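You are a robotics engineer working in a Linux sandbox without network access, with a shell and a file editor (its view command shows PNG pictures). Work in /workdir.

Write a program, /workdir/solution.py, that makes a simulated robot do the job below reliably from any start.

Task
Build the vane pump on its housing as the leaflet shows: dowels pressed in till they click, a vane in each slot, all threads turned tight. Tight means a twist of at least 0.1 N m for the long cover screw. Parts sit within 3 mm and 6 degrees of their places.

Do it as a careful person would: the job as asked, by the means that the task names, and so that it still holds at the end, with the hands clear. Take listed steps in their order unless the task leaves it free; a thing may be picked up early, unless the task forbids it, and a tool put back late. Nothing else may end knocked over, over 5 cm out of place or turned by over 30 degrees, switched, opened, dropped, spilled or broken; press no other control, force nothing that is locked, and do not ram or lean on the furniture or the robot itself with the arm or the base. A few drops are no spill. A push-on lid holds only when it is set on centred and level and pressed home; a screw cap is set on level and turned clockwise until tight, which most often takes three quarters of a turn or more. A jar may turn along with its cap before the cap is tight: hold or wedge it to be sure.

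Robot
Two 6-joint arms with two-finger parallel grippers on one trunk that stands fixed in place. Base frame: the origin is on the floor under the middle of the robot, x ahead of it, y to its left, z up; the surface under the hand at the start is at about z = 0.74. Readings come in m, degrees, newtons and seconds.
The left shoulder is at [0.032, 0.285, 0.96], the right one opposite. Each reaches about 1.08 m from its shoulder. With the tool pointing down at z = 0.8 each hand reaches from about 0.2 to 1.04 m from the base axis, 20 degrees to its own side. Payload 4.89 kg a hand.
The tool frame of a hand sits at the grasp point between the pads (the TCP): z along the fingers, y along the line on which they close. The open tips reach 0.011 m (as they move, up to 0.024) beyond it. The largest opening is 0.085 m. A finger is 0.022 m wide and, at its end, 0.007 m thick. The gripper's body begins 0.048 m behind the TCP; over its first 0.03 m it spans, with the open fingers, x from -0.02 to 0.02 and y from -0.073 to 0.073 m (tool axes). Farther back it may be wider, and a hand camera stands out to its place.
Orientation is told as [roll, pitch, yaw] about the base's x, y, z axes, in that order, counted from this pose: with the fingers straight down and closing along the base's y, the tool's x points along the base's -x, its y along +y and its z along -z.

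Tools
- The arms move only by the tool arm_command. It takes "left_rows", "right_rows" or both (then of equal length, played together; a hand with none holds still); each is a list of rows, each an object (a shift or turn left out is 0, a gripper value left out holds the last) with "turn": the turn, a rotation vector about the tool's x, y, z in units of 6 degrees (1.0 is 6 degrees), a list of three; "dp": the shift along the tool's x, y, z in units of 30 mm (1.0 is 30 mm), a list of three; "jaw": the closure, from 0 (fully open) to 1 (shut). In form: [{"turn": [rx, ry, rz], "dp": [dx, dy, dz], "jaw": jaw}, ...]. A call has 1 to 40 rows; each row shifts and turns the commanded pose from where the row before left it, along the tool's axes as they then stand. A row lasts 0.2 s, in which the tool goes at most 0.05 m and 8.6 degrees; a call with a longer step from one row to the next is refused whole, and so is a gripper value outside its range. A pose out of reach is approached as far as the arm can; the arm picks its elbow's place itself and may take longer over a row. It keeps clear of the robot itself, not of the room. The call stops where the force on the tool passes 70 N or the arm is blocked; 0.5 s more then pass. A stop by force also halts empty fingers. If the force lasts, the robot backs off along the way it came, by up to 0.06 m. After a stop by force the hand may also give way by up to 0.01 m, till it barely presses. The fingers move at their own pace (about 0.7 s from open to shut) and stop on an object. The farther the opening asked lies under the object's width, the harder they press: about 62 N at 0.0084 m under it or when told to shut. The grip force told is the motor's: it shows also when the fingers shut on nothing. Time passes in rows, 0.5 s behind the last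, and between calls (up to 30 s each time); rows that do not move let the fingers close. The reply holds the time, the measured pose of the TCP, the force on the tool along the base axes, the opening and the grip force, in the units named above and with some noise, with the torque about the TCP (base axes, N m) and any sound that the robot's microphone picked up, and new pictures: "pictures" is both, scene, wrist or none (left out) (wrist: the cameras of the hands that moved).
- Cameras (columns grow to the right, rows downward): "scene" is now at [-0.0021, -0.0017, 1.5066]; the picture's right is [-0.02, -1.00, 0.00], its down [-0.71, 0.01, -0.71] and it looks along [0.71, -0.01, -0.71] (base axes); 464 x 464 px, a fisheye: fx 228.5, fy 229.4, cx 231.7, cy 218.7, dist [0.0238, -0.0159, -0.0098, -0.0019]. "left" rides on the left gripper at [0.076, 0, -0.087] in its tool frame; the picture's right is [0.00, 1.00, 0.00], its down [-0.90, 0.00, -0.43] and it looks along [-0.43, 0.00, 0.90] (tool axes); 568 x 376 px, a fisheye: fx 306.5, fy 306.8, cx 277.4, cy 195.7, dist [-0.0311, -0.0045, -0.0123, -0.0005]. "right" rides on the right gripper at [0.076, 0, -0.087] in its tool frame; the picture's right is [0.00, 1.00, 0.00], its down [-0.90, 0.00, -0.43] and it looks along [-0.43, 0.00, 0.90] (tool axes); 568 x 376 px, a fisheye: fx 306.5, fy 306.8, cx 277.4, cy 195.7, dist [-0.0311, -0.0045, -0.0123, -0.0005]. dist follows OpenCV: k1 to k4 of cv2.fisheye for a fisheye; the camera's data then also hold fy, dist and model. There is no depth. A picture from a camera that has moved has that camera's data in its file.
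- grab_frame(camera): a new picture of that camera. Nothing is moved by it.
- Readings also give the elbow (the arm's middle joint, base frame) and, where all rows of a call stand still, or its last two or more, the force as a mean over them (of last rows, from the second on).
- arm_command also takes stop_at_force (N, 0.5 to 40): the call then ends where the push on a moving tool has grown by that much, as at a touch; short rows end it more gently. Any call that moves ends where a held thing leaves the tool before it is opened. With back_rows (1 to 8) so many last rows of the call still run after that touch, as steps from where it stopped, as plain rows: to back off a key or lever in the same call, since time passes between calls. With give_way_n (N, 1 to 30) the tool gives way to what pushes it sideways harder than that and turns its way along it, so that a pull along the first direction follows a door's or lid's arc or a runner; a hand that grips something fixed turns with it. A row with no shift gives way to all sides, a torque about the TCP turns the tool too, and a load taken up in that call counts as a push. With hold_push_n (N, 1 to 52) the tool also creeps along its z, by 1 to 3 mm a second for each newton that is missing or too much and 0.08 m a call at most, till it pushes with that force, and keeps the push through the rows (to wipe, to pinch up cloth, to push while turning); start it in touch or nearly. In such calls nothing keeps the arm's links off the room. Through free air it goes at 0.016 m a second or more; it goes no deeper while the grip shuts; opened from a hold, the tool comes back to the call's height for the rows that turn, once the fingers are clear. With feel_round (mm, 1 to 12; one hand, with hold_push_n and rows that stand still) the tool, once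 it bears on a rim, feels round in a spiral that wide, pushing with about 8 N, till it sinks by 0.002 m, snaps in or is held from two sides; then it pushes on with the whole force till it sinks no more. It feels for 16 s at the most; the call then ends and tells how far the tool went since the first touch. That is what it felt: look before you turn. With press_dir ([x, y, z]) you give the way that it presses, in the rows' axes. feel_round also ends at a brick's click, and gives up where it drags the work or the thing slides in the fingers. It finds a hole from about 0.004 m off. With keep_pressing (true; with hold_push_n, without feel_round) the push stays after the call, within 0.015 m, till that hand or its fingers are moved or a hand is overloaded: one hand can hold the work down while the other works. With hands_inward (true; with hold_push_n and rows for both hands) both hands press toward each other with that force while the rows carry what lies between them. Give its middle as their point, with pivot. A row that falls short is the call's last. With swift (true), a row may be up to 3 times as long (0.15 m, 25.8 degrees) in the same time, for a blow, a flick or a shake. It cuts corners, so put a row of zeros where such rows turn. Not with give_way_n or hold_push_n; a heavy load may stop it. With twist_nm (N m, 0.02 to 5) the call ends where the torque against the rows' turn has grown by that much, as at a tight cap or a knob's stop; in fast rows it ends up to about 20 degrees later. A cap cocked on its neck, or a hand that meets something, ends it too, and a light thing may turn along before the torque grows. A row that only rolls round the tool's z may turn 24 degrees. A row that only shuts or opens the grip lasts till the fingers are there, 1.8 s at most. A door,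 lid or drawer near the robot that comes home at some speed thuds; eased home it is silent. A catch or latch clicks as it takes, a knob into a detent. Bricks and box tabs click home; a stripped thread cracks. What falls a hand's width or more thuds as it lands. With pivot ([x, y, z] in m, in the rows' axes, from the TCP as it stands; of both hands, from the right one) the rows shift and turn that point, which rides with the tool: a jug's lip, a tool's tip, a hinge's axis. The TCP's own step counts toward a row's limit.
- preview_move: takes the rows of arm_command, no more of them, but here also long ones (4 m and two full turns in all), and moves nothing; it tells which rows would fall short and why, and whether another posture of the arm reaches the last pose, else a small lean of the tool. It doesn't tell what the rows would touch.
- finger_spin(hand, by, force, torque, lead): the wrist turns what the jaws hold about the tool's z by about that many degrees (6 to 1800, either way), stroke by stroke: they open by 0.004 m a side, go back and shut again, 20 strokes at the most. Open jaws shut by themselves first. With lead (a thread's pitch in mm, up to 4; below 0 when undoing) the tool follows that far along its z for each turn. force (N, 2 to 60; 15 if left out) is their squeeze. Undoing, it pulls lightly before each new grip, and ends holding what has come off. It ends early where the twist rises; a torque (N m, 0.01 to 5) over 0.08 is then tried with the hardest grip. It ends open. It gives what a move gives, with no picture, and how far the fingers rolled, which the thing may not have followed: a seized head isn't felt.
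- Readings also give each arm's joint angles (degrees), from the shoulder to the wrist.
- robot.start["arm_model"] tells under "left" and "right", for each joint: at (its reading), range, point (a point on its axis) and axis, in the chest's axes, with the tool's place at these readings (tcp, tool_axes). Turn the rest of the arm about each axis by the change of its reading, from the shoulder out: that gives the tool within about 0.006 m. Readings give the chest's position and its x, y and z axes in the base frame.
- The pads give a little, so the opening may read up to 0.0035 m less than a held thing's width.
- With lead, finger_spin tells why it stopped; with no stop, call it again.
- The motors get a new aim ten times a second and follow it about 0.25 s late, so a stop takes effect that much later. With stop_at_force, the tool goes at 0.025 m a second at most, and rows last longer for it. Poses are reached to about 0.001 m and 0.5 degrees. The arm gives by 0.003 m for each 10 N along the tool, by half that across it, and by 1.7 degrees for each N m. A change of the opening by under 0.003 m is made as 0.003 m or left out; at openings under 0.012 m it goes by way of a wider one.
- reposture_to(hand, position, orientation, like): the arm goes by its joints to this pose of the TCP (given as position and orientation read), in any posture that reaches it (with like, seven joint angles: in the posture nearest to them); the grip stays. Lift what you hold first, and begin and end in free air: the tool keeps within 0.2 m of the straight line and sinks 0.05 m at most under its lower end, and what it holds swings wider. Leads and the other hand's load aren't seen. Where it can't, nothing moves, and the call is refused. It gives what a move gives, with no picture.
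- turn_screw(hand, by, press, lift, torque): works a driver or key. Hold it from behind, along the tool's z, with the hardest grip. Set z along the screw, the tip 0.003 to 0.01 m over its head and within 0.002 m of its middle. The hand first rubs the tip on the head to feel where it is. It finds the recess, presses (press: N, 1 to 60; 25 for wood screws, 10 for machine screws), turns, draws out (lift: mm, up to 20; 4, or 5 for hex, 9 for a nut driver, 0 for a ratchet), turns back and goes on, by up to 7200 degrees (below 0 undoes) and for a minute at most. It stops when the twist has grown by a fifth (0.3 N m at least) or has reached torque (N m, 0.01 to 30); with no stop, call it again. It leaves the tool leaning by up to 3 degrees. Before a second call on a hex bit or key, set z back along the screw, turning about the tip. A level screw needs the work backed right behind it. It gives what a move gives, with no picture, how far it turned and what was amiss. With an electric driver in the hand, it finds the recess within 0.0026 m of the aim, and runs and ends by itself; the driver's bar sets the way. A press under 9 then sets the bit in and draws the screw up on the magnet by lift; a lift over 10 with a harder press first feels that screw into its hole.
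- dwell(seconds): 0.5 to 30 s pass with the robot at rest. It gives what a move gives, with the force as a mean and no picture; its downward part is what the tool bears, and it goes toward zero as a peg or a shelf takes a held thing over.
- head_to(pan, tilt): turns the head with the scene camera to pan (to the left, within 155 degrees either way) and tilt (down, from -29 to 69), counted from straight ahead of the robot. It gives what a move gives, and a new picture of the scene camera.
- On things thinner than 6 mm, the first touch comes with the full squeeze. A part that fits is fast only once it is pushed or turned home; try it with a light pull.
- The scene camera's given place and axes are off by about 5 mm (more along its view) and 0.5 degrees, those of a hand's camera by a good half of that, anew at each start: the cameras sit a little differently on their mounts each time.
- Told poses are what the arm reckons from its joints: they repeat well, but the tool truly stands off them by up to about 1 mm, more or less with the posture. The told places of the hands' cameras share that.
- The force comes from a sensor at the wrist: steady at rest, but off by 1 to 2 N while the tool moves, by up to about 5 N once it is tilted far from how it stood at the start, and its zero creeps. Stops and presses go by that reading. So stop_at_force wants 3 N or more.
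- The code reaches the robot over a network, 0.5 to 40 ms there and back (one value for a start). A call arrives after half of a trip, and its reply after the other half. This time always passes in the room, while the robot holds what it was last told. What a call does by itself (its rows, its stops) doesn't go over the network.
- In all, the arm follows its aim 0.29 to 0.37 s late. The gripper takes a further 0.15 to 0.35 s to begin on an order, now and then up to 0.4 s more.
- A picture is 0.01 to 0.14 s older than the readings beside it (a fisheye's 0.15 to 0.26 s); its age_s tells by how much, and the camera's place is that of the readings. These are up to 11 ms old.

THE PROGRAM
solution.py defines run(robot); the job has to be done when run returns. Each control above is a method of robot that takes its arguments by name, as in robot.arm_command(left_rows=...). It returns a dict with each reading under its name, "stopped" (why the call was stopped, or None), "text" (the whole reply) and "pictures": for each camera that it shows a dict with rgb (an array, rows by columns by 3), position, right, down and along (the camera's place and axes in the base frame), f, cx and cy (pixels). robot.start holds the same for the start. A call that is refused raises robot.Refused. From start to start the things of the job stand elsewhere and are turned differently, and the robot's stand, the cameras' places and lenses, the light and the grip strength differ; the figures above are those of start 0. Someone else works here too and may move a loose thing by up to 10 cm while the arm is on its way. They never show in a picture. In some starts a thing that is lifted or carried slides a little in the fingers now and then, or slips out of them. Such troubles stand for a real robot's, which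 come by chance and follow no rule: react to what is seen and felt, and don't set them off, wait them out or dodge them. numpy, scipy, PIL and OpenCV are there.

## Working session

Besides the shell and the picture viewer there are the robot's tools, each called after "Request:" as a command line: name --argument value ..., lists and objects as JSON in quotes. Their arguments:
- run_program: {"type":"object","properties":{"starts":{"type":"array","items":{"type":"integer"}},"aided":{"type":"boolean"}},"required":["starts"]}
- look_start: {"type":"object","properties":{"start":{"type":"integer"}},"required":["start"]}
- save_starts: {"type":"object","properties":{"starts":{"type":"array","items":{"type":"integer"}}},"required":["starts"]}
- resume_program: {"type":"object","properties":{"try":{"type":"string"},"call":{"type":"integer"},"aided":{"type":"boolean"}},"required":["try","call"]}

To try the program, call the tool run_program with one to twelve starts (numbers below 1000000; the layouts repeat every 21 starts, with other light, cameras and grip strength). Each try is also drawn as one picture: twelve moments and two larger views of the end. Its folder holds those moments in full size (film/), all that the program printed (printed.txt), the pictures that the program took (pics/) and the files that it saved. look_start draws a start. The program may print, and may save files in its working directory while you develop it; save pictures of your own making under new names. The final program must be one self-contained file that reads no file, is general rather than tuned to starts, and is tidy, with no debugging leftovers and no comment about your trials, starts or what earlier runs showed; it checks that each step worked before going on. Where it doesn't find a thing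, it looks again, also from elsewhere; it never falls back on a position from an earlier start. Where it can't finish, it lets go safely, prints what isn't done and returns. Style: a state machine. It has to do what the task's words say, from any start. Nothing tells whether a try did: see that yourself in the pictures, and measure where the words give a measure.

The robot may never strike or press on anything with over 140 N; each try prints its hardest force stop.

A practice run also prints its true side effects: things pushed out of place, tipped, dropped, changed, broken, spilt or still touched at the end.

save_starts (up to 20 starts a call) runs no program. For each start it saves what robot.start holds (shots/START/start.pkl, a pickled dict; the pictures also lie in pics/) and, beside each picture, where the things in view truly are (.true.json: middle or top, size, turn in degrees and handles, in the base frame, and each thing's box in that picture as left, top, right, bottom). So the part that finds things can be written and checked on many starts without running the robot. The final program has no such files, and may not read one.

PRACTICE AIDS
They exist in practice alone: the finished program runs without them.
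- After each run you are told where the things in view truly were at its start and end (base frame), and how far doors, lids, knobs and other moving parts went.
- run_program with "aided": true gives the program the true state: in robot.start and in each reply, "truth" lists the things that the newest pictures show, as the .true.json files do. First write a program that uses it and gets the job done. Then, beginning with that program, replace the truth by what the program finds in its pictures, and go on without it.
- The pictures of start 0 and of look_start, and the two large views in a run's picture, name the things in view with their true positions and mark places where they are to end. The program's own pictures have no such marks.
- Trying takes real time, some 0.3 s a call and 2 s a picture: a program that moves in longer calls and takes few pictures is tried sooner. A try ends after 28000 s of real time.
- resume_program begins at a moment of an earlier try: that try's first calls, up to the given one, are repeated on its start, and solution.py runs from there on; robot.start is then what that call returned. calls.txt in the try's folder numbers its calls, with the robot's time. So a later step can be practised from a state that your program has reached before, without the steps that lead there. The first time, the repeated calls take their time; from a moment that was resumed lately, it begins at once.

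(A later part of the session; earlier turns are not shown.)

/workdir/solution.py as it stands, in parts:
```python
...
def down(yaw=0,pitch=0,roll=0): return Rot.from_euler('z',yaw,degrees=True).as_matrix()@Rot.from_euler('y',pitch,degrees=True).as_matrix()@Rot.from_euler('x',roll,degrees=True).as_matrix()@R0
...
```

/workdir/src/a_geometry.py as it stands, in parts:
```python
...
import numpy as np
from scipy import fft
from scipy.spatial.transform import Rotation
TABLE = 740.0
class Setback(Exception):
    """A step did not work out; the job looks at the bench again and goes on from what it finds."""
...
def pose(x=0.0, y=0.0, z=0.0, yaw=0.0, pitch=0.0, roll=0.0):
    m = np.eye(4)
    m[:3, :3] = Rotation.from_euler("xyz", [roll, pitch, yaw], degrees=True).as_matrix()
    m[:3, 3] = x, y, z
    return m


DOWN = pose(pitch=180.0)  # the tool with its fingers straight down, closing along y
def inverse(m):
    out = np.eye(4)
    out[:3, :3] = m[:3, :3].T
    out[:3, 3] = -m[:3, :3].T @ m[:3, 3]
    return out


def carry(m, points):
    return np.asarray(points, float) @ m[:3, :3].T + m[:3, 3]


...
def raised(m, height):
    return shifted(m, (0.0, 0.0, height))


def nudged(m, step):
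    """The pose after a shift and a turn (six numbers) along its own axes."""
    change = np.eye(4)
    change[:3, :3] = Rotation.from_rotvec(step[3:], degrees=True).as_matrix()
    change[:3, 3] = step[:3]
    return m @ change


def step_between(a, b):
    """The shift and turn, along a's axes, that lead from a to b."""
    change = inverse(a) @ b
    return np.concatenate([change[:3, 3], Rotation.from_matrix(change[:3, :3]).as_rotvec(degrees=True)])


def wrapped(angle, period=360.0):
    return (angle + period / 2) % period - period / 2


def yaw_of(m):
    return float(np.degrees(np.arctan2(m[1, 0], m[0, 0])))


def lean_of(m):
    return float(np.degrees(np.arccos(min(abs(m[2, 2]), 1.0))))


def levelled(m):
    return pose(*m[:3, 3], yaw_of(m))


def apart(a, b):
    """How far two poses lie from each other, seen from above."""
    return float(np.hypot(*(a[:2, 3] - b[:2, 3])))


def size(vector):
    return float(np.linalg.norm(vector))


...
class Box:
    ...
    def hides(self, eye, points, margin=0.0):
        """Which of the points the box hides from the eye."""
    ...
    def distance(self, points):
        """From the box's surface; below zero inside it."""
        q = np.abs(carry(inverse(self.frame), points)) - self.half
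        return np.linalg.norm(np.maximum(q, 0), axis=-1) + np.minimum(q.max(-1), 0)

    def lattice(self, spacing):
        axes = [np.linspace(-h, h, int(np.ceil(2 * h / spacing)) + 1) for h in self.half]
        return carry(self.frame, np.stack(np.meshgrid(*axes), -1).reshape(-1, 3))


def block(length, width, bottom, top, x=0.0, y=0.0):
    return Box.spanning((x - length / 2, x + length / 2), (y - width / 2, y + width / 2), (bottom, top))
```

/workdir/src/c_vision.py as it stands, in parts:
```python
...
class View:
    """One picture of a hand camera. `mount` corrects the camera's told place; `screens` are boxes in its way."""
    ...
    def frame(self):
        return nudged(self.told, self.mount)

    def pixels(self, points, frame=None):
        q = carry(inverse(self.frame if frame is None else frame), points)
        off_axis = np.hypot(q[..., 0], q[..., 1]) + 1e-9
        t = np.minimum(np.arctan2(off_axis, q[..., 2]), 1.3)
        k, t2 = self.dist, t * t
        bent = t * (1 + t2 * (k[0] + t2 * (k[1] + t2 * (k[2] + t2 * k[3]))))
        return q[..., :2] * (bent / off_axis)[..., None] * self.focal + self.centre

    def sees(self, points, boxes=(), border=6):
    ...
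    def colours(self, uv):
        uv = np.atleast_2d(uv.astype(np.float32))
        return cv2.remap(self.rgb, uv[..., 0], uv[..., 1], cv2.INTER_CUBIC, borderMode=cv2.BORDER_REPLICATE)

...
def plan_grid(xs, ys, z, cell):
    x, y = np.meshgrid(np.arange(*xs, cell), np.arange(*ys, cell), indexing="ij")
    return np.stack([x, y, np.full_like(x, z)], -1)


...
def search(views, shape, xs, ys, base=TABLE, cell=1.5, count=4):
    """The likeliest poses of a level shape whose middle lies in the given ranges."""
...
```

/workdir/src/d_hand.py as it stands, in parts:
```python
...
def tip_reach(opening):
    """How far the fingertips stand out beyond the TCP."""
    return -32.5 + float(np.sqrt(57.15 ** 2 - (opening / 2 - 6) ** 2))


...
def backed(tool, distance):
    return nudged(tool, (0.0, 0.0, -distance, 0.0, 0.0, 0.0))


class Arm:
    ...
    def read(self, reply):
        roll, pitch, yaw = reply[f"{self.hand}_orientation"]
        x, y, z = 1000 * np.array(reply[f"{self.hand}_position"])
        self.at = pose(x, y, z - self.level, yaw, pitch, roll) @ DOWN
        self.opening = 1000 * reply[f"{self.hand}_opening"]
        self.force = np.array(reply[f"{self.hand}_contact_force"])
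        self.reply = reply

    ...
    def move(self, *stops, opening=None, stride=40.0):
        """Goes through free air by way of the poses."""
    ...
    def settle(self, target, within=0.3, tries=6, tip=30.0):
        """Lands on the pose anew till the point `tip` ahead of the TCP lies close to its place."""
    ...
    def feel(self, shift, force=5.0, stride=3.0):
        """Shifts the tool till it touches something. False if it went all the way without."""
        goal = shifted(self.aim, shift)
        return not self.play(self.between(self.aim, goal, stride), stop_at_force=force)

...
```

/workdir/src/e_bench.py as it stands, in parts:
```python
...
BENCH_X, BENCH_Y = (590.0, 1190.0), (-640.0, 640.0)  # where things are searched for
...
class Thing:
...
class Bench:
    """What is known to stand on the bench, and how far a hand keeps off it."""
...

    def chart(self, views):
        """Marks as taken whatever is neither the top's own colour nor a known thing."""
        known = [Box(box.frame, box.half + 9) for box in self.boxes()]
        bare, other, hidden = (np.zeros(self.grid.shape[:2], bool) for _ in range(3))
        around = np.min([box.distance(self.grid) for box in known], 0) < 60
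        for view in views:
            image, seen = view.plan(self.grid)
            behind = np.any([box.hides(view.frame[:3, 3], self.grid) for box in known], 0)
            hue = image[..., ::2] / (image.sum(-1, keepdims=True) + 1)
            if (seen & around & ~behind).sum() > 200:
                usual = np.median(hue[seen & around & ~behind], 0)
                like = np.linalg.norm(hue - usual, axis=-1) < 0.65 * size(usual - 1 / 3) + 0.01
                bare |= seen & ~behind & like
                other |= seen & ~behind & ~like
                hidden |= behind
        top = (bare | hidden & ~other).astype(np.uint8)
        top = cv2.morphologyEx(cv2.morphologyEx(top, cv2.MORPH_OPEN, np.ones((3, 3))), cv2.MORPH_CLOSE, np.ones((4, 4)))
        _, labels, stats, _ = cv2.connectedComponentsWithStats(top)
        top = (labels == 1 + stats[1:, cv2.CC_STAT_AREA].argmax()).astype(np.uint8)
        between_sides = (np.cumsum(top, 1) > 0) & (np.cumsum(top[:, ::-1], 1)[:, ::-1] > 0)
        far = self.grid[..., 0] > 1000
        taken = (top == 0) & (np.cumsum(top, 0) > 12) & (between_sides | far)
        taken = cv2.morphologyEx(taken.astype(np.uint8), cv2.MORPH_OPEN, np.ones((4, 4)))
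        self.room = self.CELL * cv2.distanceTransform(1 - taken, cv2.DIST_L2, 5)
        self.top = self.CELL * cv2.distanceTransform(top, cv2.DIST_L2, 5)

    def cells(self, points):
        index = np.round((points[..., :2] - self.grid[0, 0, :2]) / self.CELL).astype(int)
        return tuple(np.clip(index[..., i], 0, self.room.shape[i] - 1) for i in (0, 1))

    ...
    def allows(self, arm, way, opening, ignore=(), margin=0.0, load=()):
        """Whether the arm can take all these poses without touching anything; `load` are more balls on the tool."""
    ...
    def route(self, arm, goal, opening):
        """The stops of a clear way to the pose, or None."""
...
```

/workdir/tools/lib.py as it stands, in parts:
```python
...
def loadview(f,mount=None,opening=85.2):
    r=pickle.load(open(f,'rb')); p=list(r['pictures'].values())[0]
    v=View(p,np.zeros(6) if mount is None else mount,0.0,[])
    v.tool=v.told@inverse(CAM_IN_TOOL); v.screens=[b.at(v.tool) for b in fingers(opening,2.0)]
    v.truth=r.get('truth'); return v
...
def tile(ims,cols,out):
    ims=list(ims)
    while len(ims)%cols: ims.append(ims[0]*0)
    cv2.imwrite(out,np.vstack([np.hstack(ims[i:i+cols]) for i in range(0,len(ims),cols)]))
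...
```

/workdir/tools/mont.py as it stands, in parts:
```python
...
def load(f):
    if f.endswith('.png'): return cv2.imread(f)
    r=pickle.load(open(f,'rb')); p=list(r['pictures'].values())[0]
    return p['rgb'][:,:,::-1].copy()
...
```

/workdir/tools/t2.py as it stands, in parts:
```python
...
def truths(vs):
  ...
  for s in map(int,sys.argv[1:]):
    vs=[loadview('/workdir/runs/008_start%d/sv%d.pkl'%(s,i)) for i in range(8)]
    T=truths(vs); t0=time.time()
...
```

```bash
cd /workdir/src
cat > f_finding.py <<'EOF'


# ------------------------------------------------------------------------------------------------ finding things

LOOSE = (HOUSING, SEAL, PLATE, RING, ROTOR, COVER)
RACKS = (DOWEL_RACK, VANE_RACK, SCREW_RACK)
STOCK = {  # what each rack holds, and where
    DOWEL_RACK: (DOWEL, [pose(x, 0, 13) for x in (-46, -12)]),
    VANE_RACK: (VANE, [pose(x, y, 4, 90) for y in (20, -20) for x in (40, 0, -40)]),
    SCREW_RACK: (SCREW, [pose(x, 0, 4) for x in (20, -20)]),
}


def hues(colours):
    """The shares of red and of blue, counted from grey."""
    return colours[..., ::2] / (colours.sum(-1, keepdims=True) + 1) - 1 / 3


def top_colour(views):
    """The hue of the bench top, which fills most of the middle of the work area."""
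    grid = plan_grid((680.0, 1000.0), (-400.0, 400.0), TABLE, 5.0)
    return np.median(np.vstack([hues(image[seen]) for image, seen in (view.plan(grid) for view in views)]), 0)


def is_top(colours, top):
    return np.linalg.norm(hues(colours) - top, axis=-1) < 0.65 * size(top) + 0.01


def stands_alone(views, shape, m, top):
    """Near 1 if the bench top shows all round the shape's footprint and nowhere under it."""
    foot = shape.solids[0]
    (a, b), turns = foot.half[:2], np.linspace(0, 2 * np.pi, 40, endpoint=False)
    rim = np.stack([np.cos(turns), np.sin(turns)], 1)
    rim /= ((rim ** 6).sum(1) ** (1 / 6))[:, None]
    shares = []
    for half, z in (((0.75 * a, 0.75 * b), foot.frame[2, 3] + foot.half[2]), ((a + 12, b + 12), 0.0)):
        points = carry(m, np.c_[rim * half, np.full(len(rim), z)])
        seen = np.array([view.sees(points, [box.at(m) for box in shape.solids] if z == 0 else ()) for view in views])
        bare = np.array([is_top(view.colours(view.pixels(points))[0], top) for view in views])
        shares.append((seen & bare).sum() / max(seen.sum(), 1))
    return (1 - 0.5 * shares[0]) * shares[1]


def recognise(groups, shapes, xs=BENCH_X, ys=BENCH_Y):
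    """Gives each shape the likeliest place, no two the same. `groups` holds the views, a list for each camera."""
    sites, best = [], {}
    for views in groups:
        top = top_colour(views)
        eyes = [view.frame[1, 3] for view in views]
        near = max(ys[0], min(eyes) - 200), min(ys[1], max(eyes) + 200)
        for row, shape in enumerate(shapes):
            for score, guess in search(views, shape, xs, near, count=5):
                score *= 0.3 + 0.7 * stands_alone(views, shape, guess, top)
                site = next((i for i, other in enumerate(sites) if apart(other, guess) < 30), len(sites))
                if site == len(sites):
                    sites.append(guess)
                if score > best.get((row, site), (0.0,))[0]:
                    best[row, site] = score, guess, views
    scores = np.zeros((len(shapes), len(sites) + len(shapes)))
    for at, (score, _, _) in best.items():
        scores[at] = score
    found = {}
    for at in zip(*linear_sum_assignment(scores, maximize=True)):
        trace(f"   {shapes[at[0]].name}: {scores[at]:.2f} of {np.round(np.sort(scores[at[0]])[::-1][:3], 2)}")  # dev
        if scores[at] > 0.25:
            shape, (_, guess, views) = shapes[at[0]], best[at]
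            m = fit(views, shape, guess, play=(5, 5, 3, 0.05, 0.05, 5), reaches=(2, 1.5)).pose
            found[shape] = pose(*m[:2, 3], TABLE, yaw_of(m))
    return found


def brightness(views, points):
    values = np.concatenate([view.colours(view.pixels(points))[0][view.sees(points)].mean(-1) for view in views])
    return float(values.mean()) if len(values) else np.nan
EOF
sed -i 's/^from scipy import fft$/from scipy import fft\nfrom scipy.optimize import linear_sum_assignment/' a_geometry.py
python - <<'EOF'
s=open('e_bench.py').read()
a=s.index("    def chart("); b=s.index("        top = (bare | hidden")
s=s[:a]+'''    def chart(self, groups):
        """Marks as taken whatever is neither the top's own colour nor a known thing."""
        known = [Box(box.frame, box.half + 9) for box in self.boxes()]
        bare, other, hidden = (np.zeros(self.grid.shape[:2], bool) for _ in range(3))
        for views in groups:
            colour = top_colour(views)
            for view in views:
                image, seen = view.plan(self.grid)
                behind = np.any([box.hides(view.frame[:3, 3], self.grid) for box in known], 0)
                bare |= seen & ~behind & is_top(image, colour)
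                other |= seen & ~behind & ~is_top(image, colour)
                hidden |= seen & behind
'''+s[b:]
open('e_bench.py','w').write(s)
EOF
cat > g_handling.py <<'EOF'


# ------------------------------------------------------------------------------------------------ handling parts

@dataclass
class Hold:
    """How a kind of part is taken between the pads."""
    width: float
    floor: float  # the fingertips' height over its underside
    ceiling: float  # where the gripped stretch ends
    squeeze: float = 10.0  # how far under its width the jaws are sent
    spare: float = 14.0  # how much wider they come to it
    round: bool = False
    offsets: tuple = (0.0,)  # of the fingers' middle from its own, across the closing line

    def grips(self):
        """The tool's poses in the part's frame that take it, each with what speaks against it."""
        yaws = range(0, 360, 20) if self.round else (0, 180)
        pitches = [0] + [sign * pitch for pitch in range(6, 40, 4) for sign in (-1, 1)]
        for yaw, pitch, roll, offset in itertools.product(yaws, pitches, (0,) if self.round else (0, -4, 4), self.offsets):
            sine, cosine = np.sin(np.radians(abs(pitch))), np.cos(np.radians(pitch))
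            from_corner = min(11 * cosine, (self.ceiling - self.floor) * cosine / (2.5 * sine + 1e-9))
            ahead = -np.sign(pitch) * (11 * cosine - from_corner)
            height = self.floor + 11 * sine + self.width / 2 * np.sin(np.radians(abs(roll)))
            tips = pose(offset) @ pose(yaw=yaw) @ pose(ahead, 0, height, 0, pitch, roll) @ DOWN
            yield backed(tips, tip_reach(self.width)), abs(pitch) + 5 * abs(roll)


HOLDS = {
    HOUSING: Hold(58.0, 12.0, 34.0, spare=24.0),
    SEAL: Hold(24.0, 2.5, 8.0, squeeze=3.0, round=True),
    DOWEL: Hold(8.0, 26.0, 45.0, round=True),
    PLATE: Hold(57.6, 1.8, 8.0),
    RING: Hold(57.6, 4.0, 20.0),
    ROTOR: Hold(12.0, 40.2, 50.0, round=True),
    VANE: Hold(5.0, 13.0, 20.0, spare=11.0, offsets=(3.0,)),
    COVER: Hold(57.6, 1.8, 10.0),
    SCREW: Hold(10.5, 42.0, 49.0, round=True),
}
CLOSE_LOOKS = ((35, 0, 100), (60, 0, 150), (20, 0, 130), (0, 0, 100), (-20, 0, 130))  # a target, in the tool's frame


def turned_alike(shape, m):
    """All the poses in which the shape looks the same."""
    return [m @ pose(yaw=yaw) for yaw in np.arange(0, 360, shape.period or 15.0)]


def aimed(orientation, target, spot):
    """The tool's pose of that orientation which has the target at `spot` in its own frame."""
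    m = orientation.copy()
    m[:3, 3] = np.asarray(target) - m[:3, :3] @ spot
    return m


class Workplace:
    """Both arms at the bench: they look at things, take them and put them down."""

    def __init__(self, robot):
        self.robot = robot
        self.arms = [Arm(robot, "left"), Arm(robot, "right")]
        self.bench = Bench()

    def park(self, arm):
        rest = pose(550.0, 450.0 * arm.side, TABLE + 340) @ DOWN
        if size(step_between(arm.aim, rest)) > 5:
            arm.move(*(self.bench.route(arm, rest, arm.opening) or [raised(arm.aim, max(rest[2, 3] - arm.aim[2, 3], 0)), rest]))

    def travel(self, arm, goal, opening=None):
        """Takes the tool to the pose on a clear way, with the other arm out of the way."""
        for other in self.arms:
            if other is not arm:
                self.park(other)
        stops = self.bench.route(arm, goal, max(arm.opening, opening or 0))
        if stops is None:
            raise Setback(f"the {arm.hand} arm has no clear way")
        arm.move(*stops, opening=opening)

    def look(self, arm):
        view = arm.look()
        if arm.held:
            arm.held.pose = arm.at @ inverse(arm.held.grip)
        return view

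    def in_the_way(self, arm, *ignore):
        """The boxes that may hide something from this arm's camera."""
        held = [Box(box.frame, box.half + 1.5) for box in arm.held.boxes()] if arm.held and arm.held not in ignore else []
        return held + [Box(box.frame, box.half - 0.4) for box in self.bench.boxes(ignore)]

    def vantage(self, arm, target, orientation, spots=CLOSE_LOOKS):
        """The poses that the arm can get to and look at the target from."""
        for spot in spots:
            m = aimed(orientation, target, spot)
            if self.bench.route(arm, m, arm.opening):
                yield m

    def locate(self, arm, thing, reaches=(6, 4, 2, 1.5)):
        """Measures a standing thing anew from where the arm is. False if it is not there."""
        match = fit([self.look(arm)], thing.shape, thing.pose, reaches=reaches, boxes=self.in_the_way(arm, thing))
        trace(f"   locate {thing.shape.name} {show(match.pose)} moved {apart(match.pose, thing.pose):.2f}")  # dev
        if match.support < 0.45 or match.seen < 0.3:
            return False
        thing.pose = pose(*match.pose[:2, 3], thing.pose[2, 3], yaw_of(match.pose))
        return True

    def plan(self, thing, goals, arms=None):
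        """The arm, grip and goal by which the thing gets to one of the goals, or None."""
        hold = HOLDS[thing.shape]
        options = []
        for arm, (grip, cost) in itertools.product(arms or self.arms, hold.grips()):
            posture = arm.posture(thing.pose @ grip)
            if posture.possible:
                options.append((cost + 0.04 * abs(posture.twist) + 0.1 * max(posture.stretch - 740, 0), len(options), arm, grip))
        for _, _, arm, grip in sorted(options):
            take = thing.pose @ grip
            if self.bench.allows(arm, [take, raised(take, 25), raised(take, 60), backed(take, 70)],
                                 hold.width + hold.spare, [thing]):
                for goal in sorted(goals, key=lambda m: abs(arm.posture(m @ grip).twist)):
                    way = [raised(goal @ grip, height) for height in (0, 30, 70)]
                    if self.bench.allows(arm, way, hold.width + 6, [thing], margin=-1.0):
                        return arm, grip, goal
        return None

    def take(self, arm, thing, grip):
        """Looks at the thing on the way down to it, grips it and lifts it clear."""
        hold = HOLDS[thing.shape]
        self.travel(arm, backed(thing.pose @ grip, 70), hold.width + hold.spare)
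        if not self.locate(arm, thing, reaches=(14, 8, 4, 2, 1.5)):
            raise Setback(f"the {thing.shape.name} is not where it was")
        gap = hold.ceiling - hold.floor + 8 + thing.shape.height - hold.ceiling
        arm.move(raised(thing.pose @ grip, gap))
        if not self.locate(arm, thing):
            raise Setback(f"the {thing.shape.name} is not where it was")
        target = thing.pose @ grip
        arm.settle(raised(target, gap), within=0.6)
        if arm.feel(target[:3, 3] - arm.aim[:3, 3], force=6.0, stride=5.0) and arm.at[2, 3] > target[2, 3] + 1.5:
            arm.move(raised(arm.at, gap + 10))
            raise Setback(f"the fingers met something at the {thing.shape.name}")
        off = step_between(target, arm.at) * (1, 0, 1, 0, 1, 0)
        arm.grip(hold.width - hold.squeeze)
        trace(f"   gripped {thing.shape.name} opening {arm.opening:.1f} off {np.round(off, 2)} F {arm.force}")  # dev
        if not hold.width - 4 < arm.opening < hold.width + 1.5:
            arm.grip(hold.width + hold.spare)
            arm.move(raised(arm.at, gap + 10))
            raise Setback(f"the {thing.shape.name} is not between the fingers")
        thing.grip, arm.held = nudged(grip, off), thing
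        arm.move(raised(arm.aim, 45), stride=15.0)

    def check_grip(self, arm, view):
        """Measures how the held thing lies between the pads."""
        thing, hold = arm.held, HOLDS[arm.held.shape]
        pivot = thing.grip.copy()
        pivot[:3, 3] = 0, 0, (hold.floor + hold.ceiling) / 2
        match = fit([view], thing.shape, thing.pose, play=(1.0, 0.3, 0.3, 0.3, 1.0, 0.3), pivot=pivot, reaches=(4, 3, 2, 1.5))
        trace(f"   in hand {np.round(step_between(thing.pose @ pivot, match.pose @ pivot), 2)} {match.support:.2f}")  # dev
        return match

    def release(self, arm, widen):
        thing = arm.held
        thing.pose = arm.at @ inverse(thing.grip)
        arm.grip(HOLDS[thing.shape].width + widen)
        thing.grip, arm.held = None, None

    def set_down(self, arm, goal):
        """Stands the held thing on the bench."""
        thing = arm.held
        self.travel(arm, raised(goal, 12) @ thing.grip)
        arm.feel((0, 0, -17), force=5.0, stride=1.5)
        self.release(arm, HOLDS[thing.shape].spare)
        thing.pose = pose(*thing.pose[:2, 3], TABLE, yaw_of(thing.pose))
        arm.move(raised(arm.aim, 45))
EOF
cat > h_job.py <<'EOF'


# ----------------------------------------------------------------------------------------------------- the job

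class Job(Workplace):
    """The state machine. Each state does one step, checks it and names the next."""

    def survey(self):
        groups = []
        self.park(self.arms[1])
        for arm in self.arms:
            views = []
            for x, y, pitch in ((756, 400, 0), (756, 240, 0), (756, 80, 0), (870, 80, -14), (870, 240, -14), (870, 400, -14)):
                arm.move(pose(x, y * arm.side, TABLE + 305 - 1.4 * pitch, pitch=pitch) @ DOWN, opening=FULL_OPENING)
                views.append(arm.look())
            groups.append(views)
            self.park(arm)
        found = recognise(groups, LOOSE + RACKS)
        for shape, m in found.items():
            self.bench.things.append(Thing(shape, m))
            if shape is DOWEL_RACK:
                if brightness(sum(groups, []), carry(m, [(32, 0, 23)])) > brightness(sum(groups, []), carry(m, [(-32, 0, 23)])):
                    m = self.bench.things[-1].pose = m @ pose(yaw=180)
            if shape in STOCK:
                self.bench.things += [Thing(STOCK[shape][0], m @ seat) for seat in STOCK[shape][1]]
            trace(f"   {shape.name} {show(m)}")  # dev
        self.bench.chart(groups)
        return "bring_housing"

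    def shared(self, m):
        top = carry(m, (0, 0, 90))
        return max(arm.posture(aimed(DOWN, top, spot)).stretch for arm in self.arms for spot in ((45, 0, 0), (45, 0, 110)))

    def bring_housing(self):
        housing = self.bench.one(HOUSING)
        if self.shared(housing.pose) < LONGEST_STRETCH - 10:
            return "calibrate"
        outline_points = block(131, 80, 5, 5).lattice(12.0)
        spots = []
        for x, y, yaw in itertools.product(range(660, 830, 10), range(-200, 201, 10), (0, 30, -30, 60, -60, 90)):
            m = pose(x, y, TABLE, yaw)
            points = carry(m, outline_points)
            if self.bench.top[self.bench.cells(points)].min() > 15:
                room = min(box.distance(points).min() for box in self.bench.boxes([housing]))
                if room > 15 and self.shared(m) < LONGEST_STRETCH - 10:
                    spots.append((self.shared(m) - 2 * min(room, 45) + 0.2 * abs(yaw), len(spots), m))
        arm, grip, goal = self.plan(housing, [m for _, _, spot in sorted(spots)[:1] for m in turned_alike(HOUSING, spot)])
        self.take(arm, housing, grip)
        self.set_down(arm, goal)
        return "calibrate"

    def calibrate(self):
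        housing = self.bench.one(HOUSING)
        for arm in sorted(self.arms, key=lambda arm: apart(arm.at, housing.pose)):
            top = carry(housing.pose, (0, 0, 34))
            heading = arm.posture(aimed(DOWN, top, (0, 0, 0))).heading
            views = []
            for turn, pitch, spot in ((0, 0, (0, 0, 190)), (0, -20, (20, 0, 100)), (0, 0, (45, 0, 130)),
                                      (-45, 0, (0, -50, 170)), (-90, 0, (30, 25, 90)), (45, 0, (0, 50, 170)),
                                      (90, 0, (30, -25, 90)), (150, 0, (20, 0, 110))):
                for m in self.vantage(arm, top, pose(yaw=heading + turn, pitch=pitch) @ DOWN, [spot]):
                    self.travel(arm, m, FULL_OPENING)
                    views.append(arm.look())
                    if len(views) == 1:
                        guess = search(views, HOUSING, top[0] + np.array([-25, 25]), top[1] + np.array([-25, 25]), count=1)[0][1]
                        housing.pose = fit(views, HOUSING, guess).pose
            boxes = self.in_the_way(arm, housing)
            housing.pose = levelled(fit(views, HOUSING, housing.pose, reaches=(14, 10, 6, 4, 2), boxes=boxes, calibrate=True).pose)
            across = min(turned_alike(HOUSING, housing.pose), key=lambda m: abs(wrapped(yaw_of(m) - heading)))
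            self.travel(arm, across @ pose(-25, 0, 34 + tip_reach(0) + 8) @ DOWN, 0.0)
            arm.feel((0, 0, -16), force=4.0, stride=1.0)
            error = arm.at[2, 3] - tip_reach(0) - TABLE - 34
            trace(f"   touch {error:.2f} F {arm.force} {arm.reply['stopped']}")  # dev
            arm.move(raised(arm.aim, 30))
            for m in [view.told for view in views] + [arm.aim]:
                m[2, 3] -= error
            arm.level += error
            arm.read(arm.reply)
            housing.pose[2, 3] = TABLE
            match = fit(views, HOUSING, housing.pose, play=(5, 5, 0.1, 0.2, 0.2, 5), reaches=(3, 2, 1.5), boxes=boxes, calibrate=True)
            housing.pose = levelled(match.pose)
            trace(f"   {arm.hand} mount {np.round(arm.mount, 2)} {show(match.pose)} support {match.support:.2f} views {len(views)}")  # dev
            for view in views:  # dev
                one = fit([view], HOUSING, housing.pose, boxes=boxes)  # dev
                trace(f"      {np.round(step_between(housing.pose, one.pose), 2)} {one.support:.2f}")  # dev
        return "done"

    def run(self, state="survey"):
        while state != "done":
            snapshot(self, state)  # dev
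            state = getattr(self, state)()
        snapshot(self, state)  # dev


def run(robot):
    Job(robot).run()
EOF
cd /workdir; cat > dev/hooks.py <<'EOF'


# ---- development hooks
import pickle as _pickle, base64 as _b64, zlib as _zlib, traceback as _tb, time as _time
_S = {"calls": 0, "time": 0.0, "fits": [], "truth": None}
def show(m): return '(%.1f %.1f %.1f y%.1f l%.1f)' % (*m[:3, 3], yaw_of(m), lean_of(m))
def trace(text): print("%4d %s" % (_S["calls"], text))
class _Robot:
    def __init__(s, r): s._r = r; s.start = r.start; s.Refused = r.Refused
    def __getattr__(s, n):
        f = getattr(s._r, n)
        def g(**k):
            _S["calls"] += 1
            r = f(**k)
            _S["time"] = r.get("time", _S["time"])
            if r.get("truth"): _S["truth"] = r["truth"]
            extra = [l for l in r["text"].split("\n") if n != "grab_frame" and not l.startswith(("time", "left_", "right_", "chest", "head", "stopped", "Stopped")) and l.strip()]
            if r.get("stopped") or extra: trace("      [%s] %s %s" % (n, str(r.get("stopped"))[:110], " | ".join(extra)[:330]))
            return r
        return g
_view_init = View.__init__
def _vi(self, *a): _view_init(self, *a); self.call = _S["calls"]
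View.__init__ = _vi
_fit = fit
def _shape_data(sh): return dict(name=sh.name, face=sh.face, more=sh.more, period=sh.period, rods=[vars(r) for r in sh.rods], solids=[(b.frame, b.half) for b in sh.solids], cores=[(b.frame, b.half) for b in sh.cores])
def fit(views, shape, guess, **k):
    vs = [dict(call=v.call, told=v.told.copy(), mount=v.mount.copy(), screens=[(b.frame, b.half) for b in v.screens]) for v in views]
    r = _fit(views, shape, guess, **k)
    if "boxes" in k: k = dict(k, boxes=[(b.frame, b.half) for b in k["boxes"]])
    _S["fits"].append(dict(call=_S["calls"], views=vs, shape=_shape_data(shape), guess=guess.copy(), k=k, pose=r.pose.copy(), support=r.support, seen=r.seen))
    if len(views) == 1 and VERBOSE: trace("      fit#%d %s sup %.2f seen %.2f" % (len(_S["fits"]) - 1, shape.name, r.support, r.seen))
    return r
_SHAPES = {v.name: v for v in list(globals().values()) if isinstance(v, Shape)}
class _P(_pickle.Pickler):
    def persistent_id(s, o):
        if isinstance(o, Shape) and _SHAPES.get(o.name) is o: return "S" + o.name
        if isinstance(o, _Robot): return "R"
        if isinstance(o, type) and o.__name__ in globals() and globals()[o.__name__] is o and o.__module__ == __name__: return "C" + o.__name__
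        if isinstance(o, dict) and "text" in o and "stopped" in o: return "D"
def snapshot(job, state):
    trace("== %s  t=%.0f cpu=%.0f" % (state, _S["time"], _time.process_time()))
    with open("snap_%04d_%s.pkl" % (_S["calls"], state), "wb") as f: _P(f).dump(job.__dict__)
def run(robot):
    robot = _Robot(robot)
    job = Job.__new__(Job)
    try:
        if RESUME:
            import io
            class U(_pickle.Unpickler):
                def persistent_load(s, p): return {"S": lambda: _SHAPES[p[1:]], "R": lambda: robot, "C": lambda: globals()[p[1:]], "D": lambda: robot.start}[p[0]]()
            try: job.__init__(robot)
            except KeyError: pass
            job.__dict__.update(U(io.BytesIO(_zlib.decompress(_b64.b64decode(RESUME[2])))).load())
            _S["calls"] = RESUME[0]
            job.run(RESUME[1])
        else:
            job.__init__(robot); job.run()
    except Exception: print(_tb.format_exc())
    finally: _pickle.dump(_S["fits"], open("fits.pkl", "wb"))
EOF
cat > build.py <<'EOF'
#!/usr/bin/env python
"""build.py final | dev [snapshot.pkl [state]] [+extra.py]"""
import sys,glob,re,base64,zlib,os
src=''.join(open(f).read() for f in sorted(glob.glob('/workdir/src/[a-y]_*.py')))
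args=[a for a in sys.argv[1:] if a[0] not in '+-']
if args[0]=='final':
    src=''.join(l for l in src.splitlines(True) if not l.rstrip().endswith('# dev'))
else:
    src+=open('/workdir/dev/hooks.py').read()
    src+='VERBOSE=%r\n'%('-q' not in sys.argv)
    if len(args)>1:
        m=re.search(r'snap_(\d+)_(\w+)\.pkl',args[1])
        src+='RESUME=(%d,%r,%r)\n'%(int(m[1]),args[2] if len(args)>2 else m[2],base64.b64encode(zlib.compress(open(args[1],'rb').read())).decode())
        print('resume: try',os.path.basename(os.path.dirname(args[1])),'call',int(m[1]))
    else: src+='RESUME=None\n'
    for a in sys.argv[1:]:
        if a[0]=='+': src+=open(a[1:]).read()
compile(src,'solution.py','exec')
open('/workdir/solution.py','w').write(src)
EOF
chmod +x build.py; ./build.py dev; cd tools; cat > t7.py <<'EOF'
import lib
from lib import *
from t2 import truths
for s in map(int,sys.argv[1:]):
    vs=[loadview('/workdir/runs/008_start%d/sv%d.pkl'%(s,i)) for i in range(8)]
    T=truths(vs); L=[]; lib.trace=L.append
    t0=time.time(); F=recognise([vs[:4],vs[4:]],LOOSE+RACKS)
    print(s,'%.0fs'%(time.time()-t0),'err',[int(apart(m,T[sh.name])) for sh,m in F.items()],' '.join(l.split(':')[1].replace(' of ','').replace('0.','.') for l in L))
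    b=Bench(); b.things=[Thing(sh,m) for sh,m in F.items()]; b.chart([vs[:4],vs[4:]])
    im=np.dstack([b.top>0,b.room==0,b.room==0]).astype(np.uint8)*200; cv2.imwrite('/tmp/chart%d.png'%s,im[::-1,::-1])
EOF
python t7.py 0 1 2 3 4 5 & python t7.py 6 7 8 9 10 11; wait; python -c "
from lib import *
tile([cv2.imread('/tmp/chart%d.png'%s) for s in range(12)],4,'../view/a.png')"
```

```text
6 9s err [2, 4, 0, 3, 4, 5, 2, 6, 5]  .32[.32 .3  .28]  .79[.79 .37 .32]  .36[.5  .45 .36]  .52[.52 .39 .24]  .54[.54 .19 .16]  .61[.64 .61 .36]  .53[.53 .44 .32]  .80[.8  .31 .22]  .74[.74 .39 .38]
7 9s err [3, 3, 2, 2, 3, 1, 2, 1, 1]  .62[.62 .35 .27]  .79[.79 .42 .38]  .82[.82 .53 .34]  .71[.71 .39 .36]  .29[.29 .24 .06]  .57[.77 .57 .41]  .60[.6  .38 .36]  .55[.55 .37 .35]  .55[.55 .42 .38]
8 9s err [1, 3, 3, 3, 3, 2, 3, 2, 2]  .39[.39 .33 .32]  .84[.84 .4  .37]  .60[.6  .6  .46]  .64[.64 .44 .32]  .50[.5  .07 .07]  .78[.78 .59 .51]  .63[.63 .45 .25]  .86[.86 .33 .22]  .82[.82 .45 .39]
9 9s err [0, 0, 1, 2, 1, 2, 1, 2, 0]  .51[.51 .4  .34]  .77[.77 .4  .36]  .64[.64 .6  .49]  .67[.67 .39 .36]  .37[.37 .22 .19]  .78[.78 .59 .59]  .54[.54 .42 .37]  .74[.74 .44 .34]  .74[.74 .44 .36]
10 9s err [2, 2, 3, 3, 2, 2, 2, 1, 1]  .46[.46 .3  .2 ]  .76[.76 .39 .28]  .57[.57 .52 .32]  .56[.56 .32 .28]  .39[.39 .26 .07]  .63[.63 .51 .4 ]  .63[.63 .38 .34]  .64[.64 .35 .32]  .70[.7  .45 .43]
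11 9s err [2, 3, 6, 2, 5, 3, 5, 5]  .24[.36 .26 .24]  .81[.81 .39 .33]  .72[.72 .61 .42]  .72[.72 .47 .36]  .45[.45 .18 .15]  .77[.77 .7  .55]  .52[.52 .44 .42]  .74[.74 .38 .34]  .75[.75 .46 .42]
0 9s err [3, 6, 6, 2, 5, 6, 6, 4, 4]  .38[.46 .38 .23]  .72[.72 .33 .3 ]  .69[.69 .45 .43]  .68[.68 .38 .27]  .52[.52 .13 .11]  .53[.61 .53 .51]  .50[.5  .32 .25]  .70[.7 .3 .3]  .51[.51 .39 .37]
1 10s err [6, 1, 1, 0, 1, 5, 0, 5, 4]  .63[.63 .26 .22]  .79[.79 .38 .28]  .81[.81 .62 .49]  .76[.76 .4  .31]  .40[.4  .08 .07]  .81[.81 .77 .59]  .66[.66 .41 .38]  .81[.81 .37 .34]  .79[.79 .47 .24]
2 9s err [1, 4, 2, 1, 0, 3, 2, 3, 3]  .38[.38 .36 .27]  .52[.52 .46 .4 ]  .53[.64 .53 .45]  .41[.45 .41 .33]  .30[.3  .11 .11]  .84[.84 .53 .5 ]  .40[.4  .31 .3 ]  .86[.86 .3  .3 ]  .59[.59 .44 .36]
3 9s err [1, 4, 5, 5, 4, 1, 4, 1, 1]  .38[.38 .29 .21]  .60[.6  .39 .35]  .55[.55 .53 .38]  .62[.62 .37 .31]  .35[.35 .13 .07]  .69[.69 .45 .43]  .39[.4  .39 .25]  .81[.81 .37 .31]  .50[.5  .4  .38]
4 9s err [4, 1, 4, 5, 3, 3, 3, 0, 0]  .39[.4  .39 .3 ]  .82[.82 .4  .37]  .64[.64 .6  .46]  .79[.79 .49 .32]  .31[.31 .08 .05]  .78[.78 .61 .56]  .59[.59 .48 .37]  .82[.82 .35 .32]  .58[.58 .43 .27]
5 9s err [6, 5, 6, 5, 5, 5, 5, 4, 4]  .63[.63 .4  .36]  .76[.76 .4  .39]  .52[.52 .46 .36]  .71[.71 .38 .37]  .49[.49 .16 .14]  .62[.62 .58 .45]  .46[.46 .41 .38]  .63[.63 .37 .35]  .61[.61 .56 .56]lib:715: RuntimeWarning: divide by zero encountered in divide
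```

View /workdir/view/a.png

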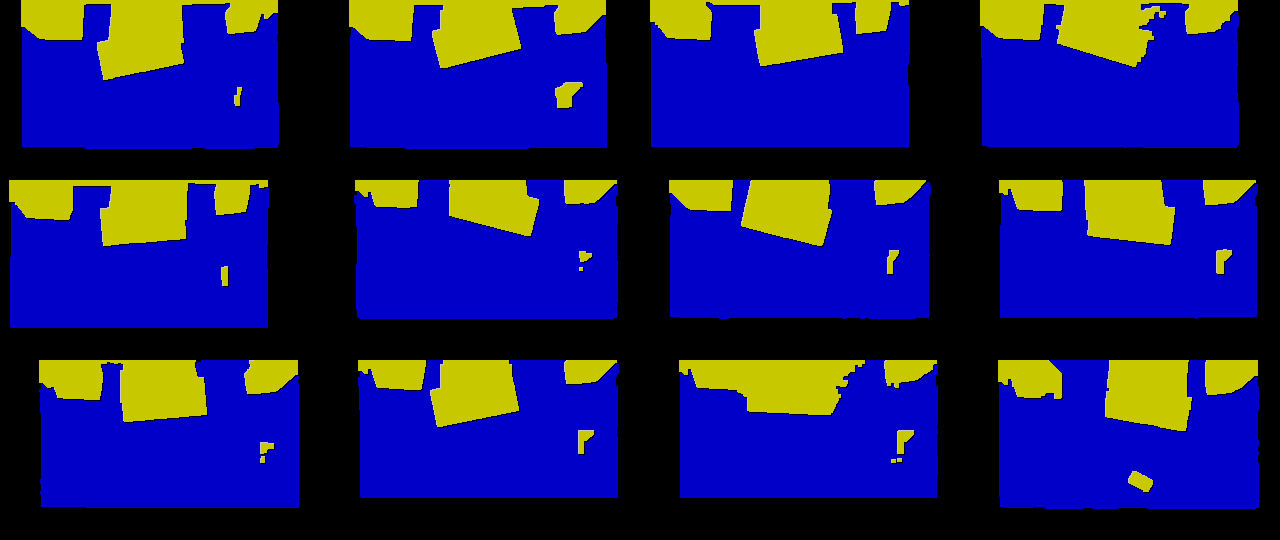

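```bash
cd /workdir/tools; cat > t8.py <<'EOF'
from lib import *
out=pickle.load(open('cands.pkl','rb'))
for s in range(12):
    T,_=out[s]; D=T[DRIVER.name]
    vs=[loadview('/workdir/runs/008_start%d/sv%d.pkl'%(s,i)) for i in range(4,8)]
    top=top_colour(vs)
    def c(P):
        P=carry(D,P); o=[]
        for v in vs:
            if v.sees(P).all():
                col=v.colours(v.pixels(P))[0][0]; h=hues(col); o.append('%.1f/%d'%(h@top/(top@top),col.mean()))
        return ' '.join(o)
    G=plan_grid((680.0, 1000.0), (-400.0, 400.0), TABLE, 5.0); r=np.concatenate([hues(i[k])@top/(top@top) for i,k in (v.plan(G) for v in vs)])
    print(s,np.round(top,3),np.round(np.percentile(r,[15,50,90,98]),2),'| body',c([(0,0,200)]),'|',c([(0,10,110)]),'| stand',c([(-40,0,70)]))
EOF
python t8.py
```

```text
0 [-0.05   0.047] [-0.3   1.    1.31  2.23] | body 3.5/124 3.7/115 4.7/116 4.6/114 | 2.5/20 1.9/18 2.1/38 1.5/38 | stand -0.3/80 -0.3/72 -0.2/71 -0.2/68
1 [-0.032  0.033] [-0.44  1.    1.27  1.49] | body 5.5/99 5.4/118 | 6.7/65 6.2/90 8.0/37 6.0/72 | stand -1.2/59 -1.2/75 -1.1/68 -1.2/67
2 [-0.058  0.055] [-0.11  1.    1.22  2.92] | body 2.7/134 2.9/139 4.1/102 4.2/99 | -0.3/19 -0.3/22 2.2/41 2.0/42 | stand -0.2/91 -0.2/96 -0.2/64 -0.1/61
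3 [-0.036  0.039] [-0.3   1.    1.44  3.39] | body 4.0/117 4.6/125 5.4/130 5.3/122 | -1.7/11 -0.6/18 5.2/84 5.6/73 | stand -0.5/75 -0.4/86 -0.5/76 -0.3/69
4 [-0.055  0.058] [-0.18  1.    1.2   3.02] | body 2.9/136 3.0/126 4.1/103 4.3/97 | -0.4/19 -0.5/19 4.3/92 3.6/77 | stand -0.4/87 -0.2/84 -0.3/58 -0.3/57
5 [-0.07   0.068] [0.04 1.   1.23 1.33] | body 2.8/115 | 3.9/87 3.4/97 3.4/65 1.3/27 | stand 0.1/58 0.2/61 0.1/51
6 [-0.054  0.052] [-0.29  1.    1.24  1.37] | body 3.2/137 4.3/115 | 4.4/97 4.0/114 0.5/83 0.6/108 | stand -0.2/81 -0.2/74 -0.2/72 -0.1/67
7 [-0.056  0.052] [-0.24  1.    1.2   1.31] | body 3.4/125 | 4.2/90 4.0/105 4.3/84 4.1/94 | stand -0.2/70 -0.3/61 -0.3/57
8 [-0.072  0.074] [-0.16  1.    1.21  1.31] | body 2.9/129 | 3.3/92 0.5/65 0.6/48 | stand 0.1/64 0.2/66 0.1/66 0.1/56
9 [-0.058  0.057] [-0.25  1.    1.22  1.32] | body 3.2/143 | 3.8/135 3.8/129 3.0/33 1.8/31 | stand -0.1/74 -0.1/66 -0.2/67
10 [-0.027  0.024] [-0.5   1.    1.48  1.77] | body 5.7/140 | 8.7/93 8.3/99 9.9/31 8.1/40 | stand -1.0/79 -0.9/77 -0.9/90
11 [-0.071  0.066] [0.22 1.   1.27 1.49] | body 2.3/172 | 3.5/123 0.9/52 1.2/54 | stand 0.5/83 0.5/98 0.5/89 0.4/82
```

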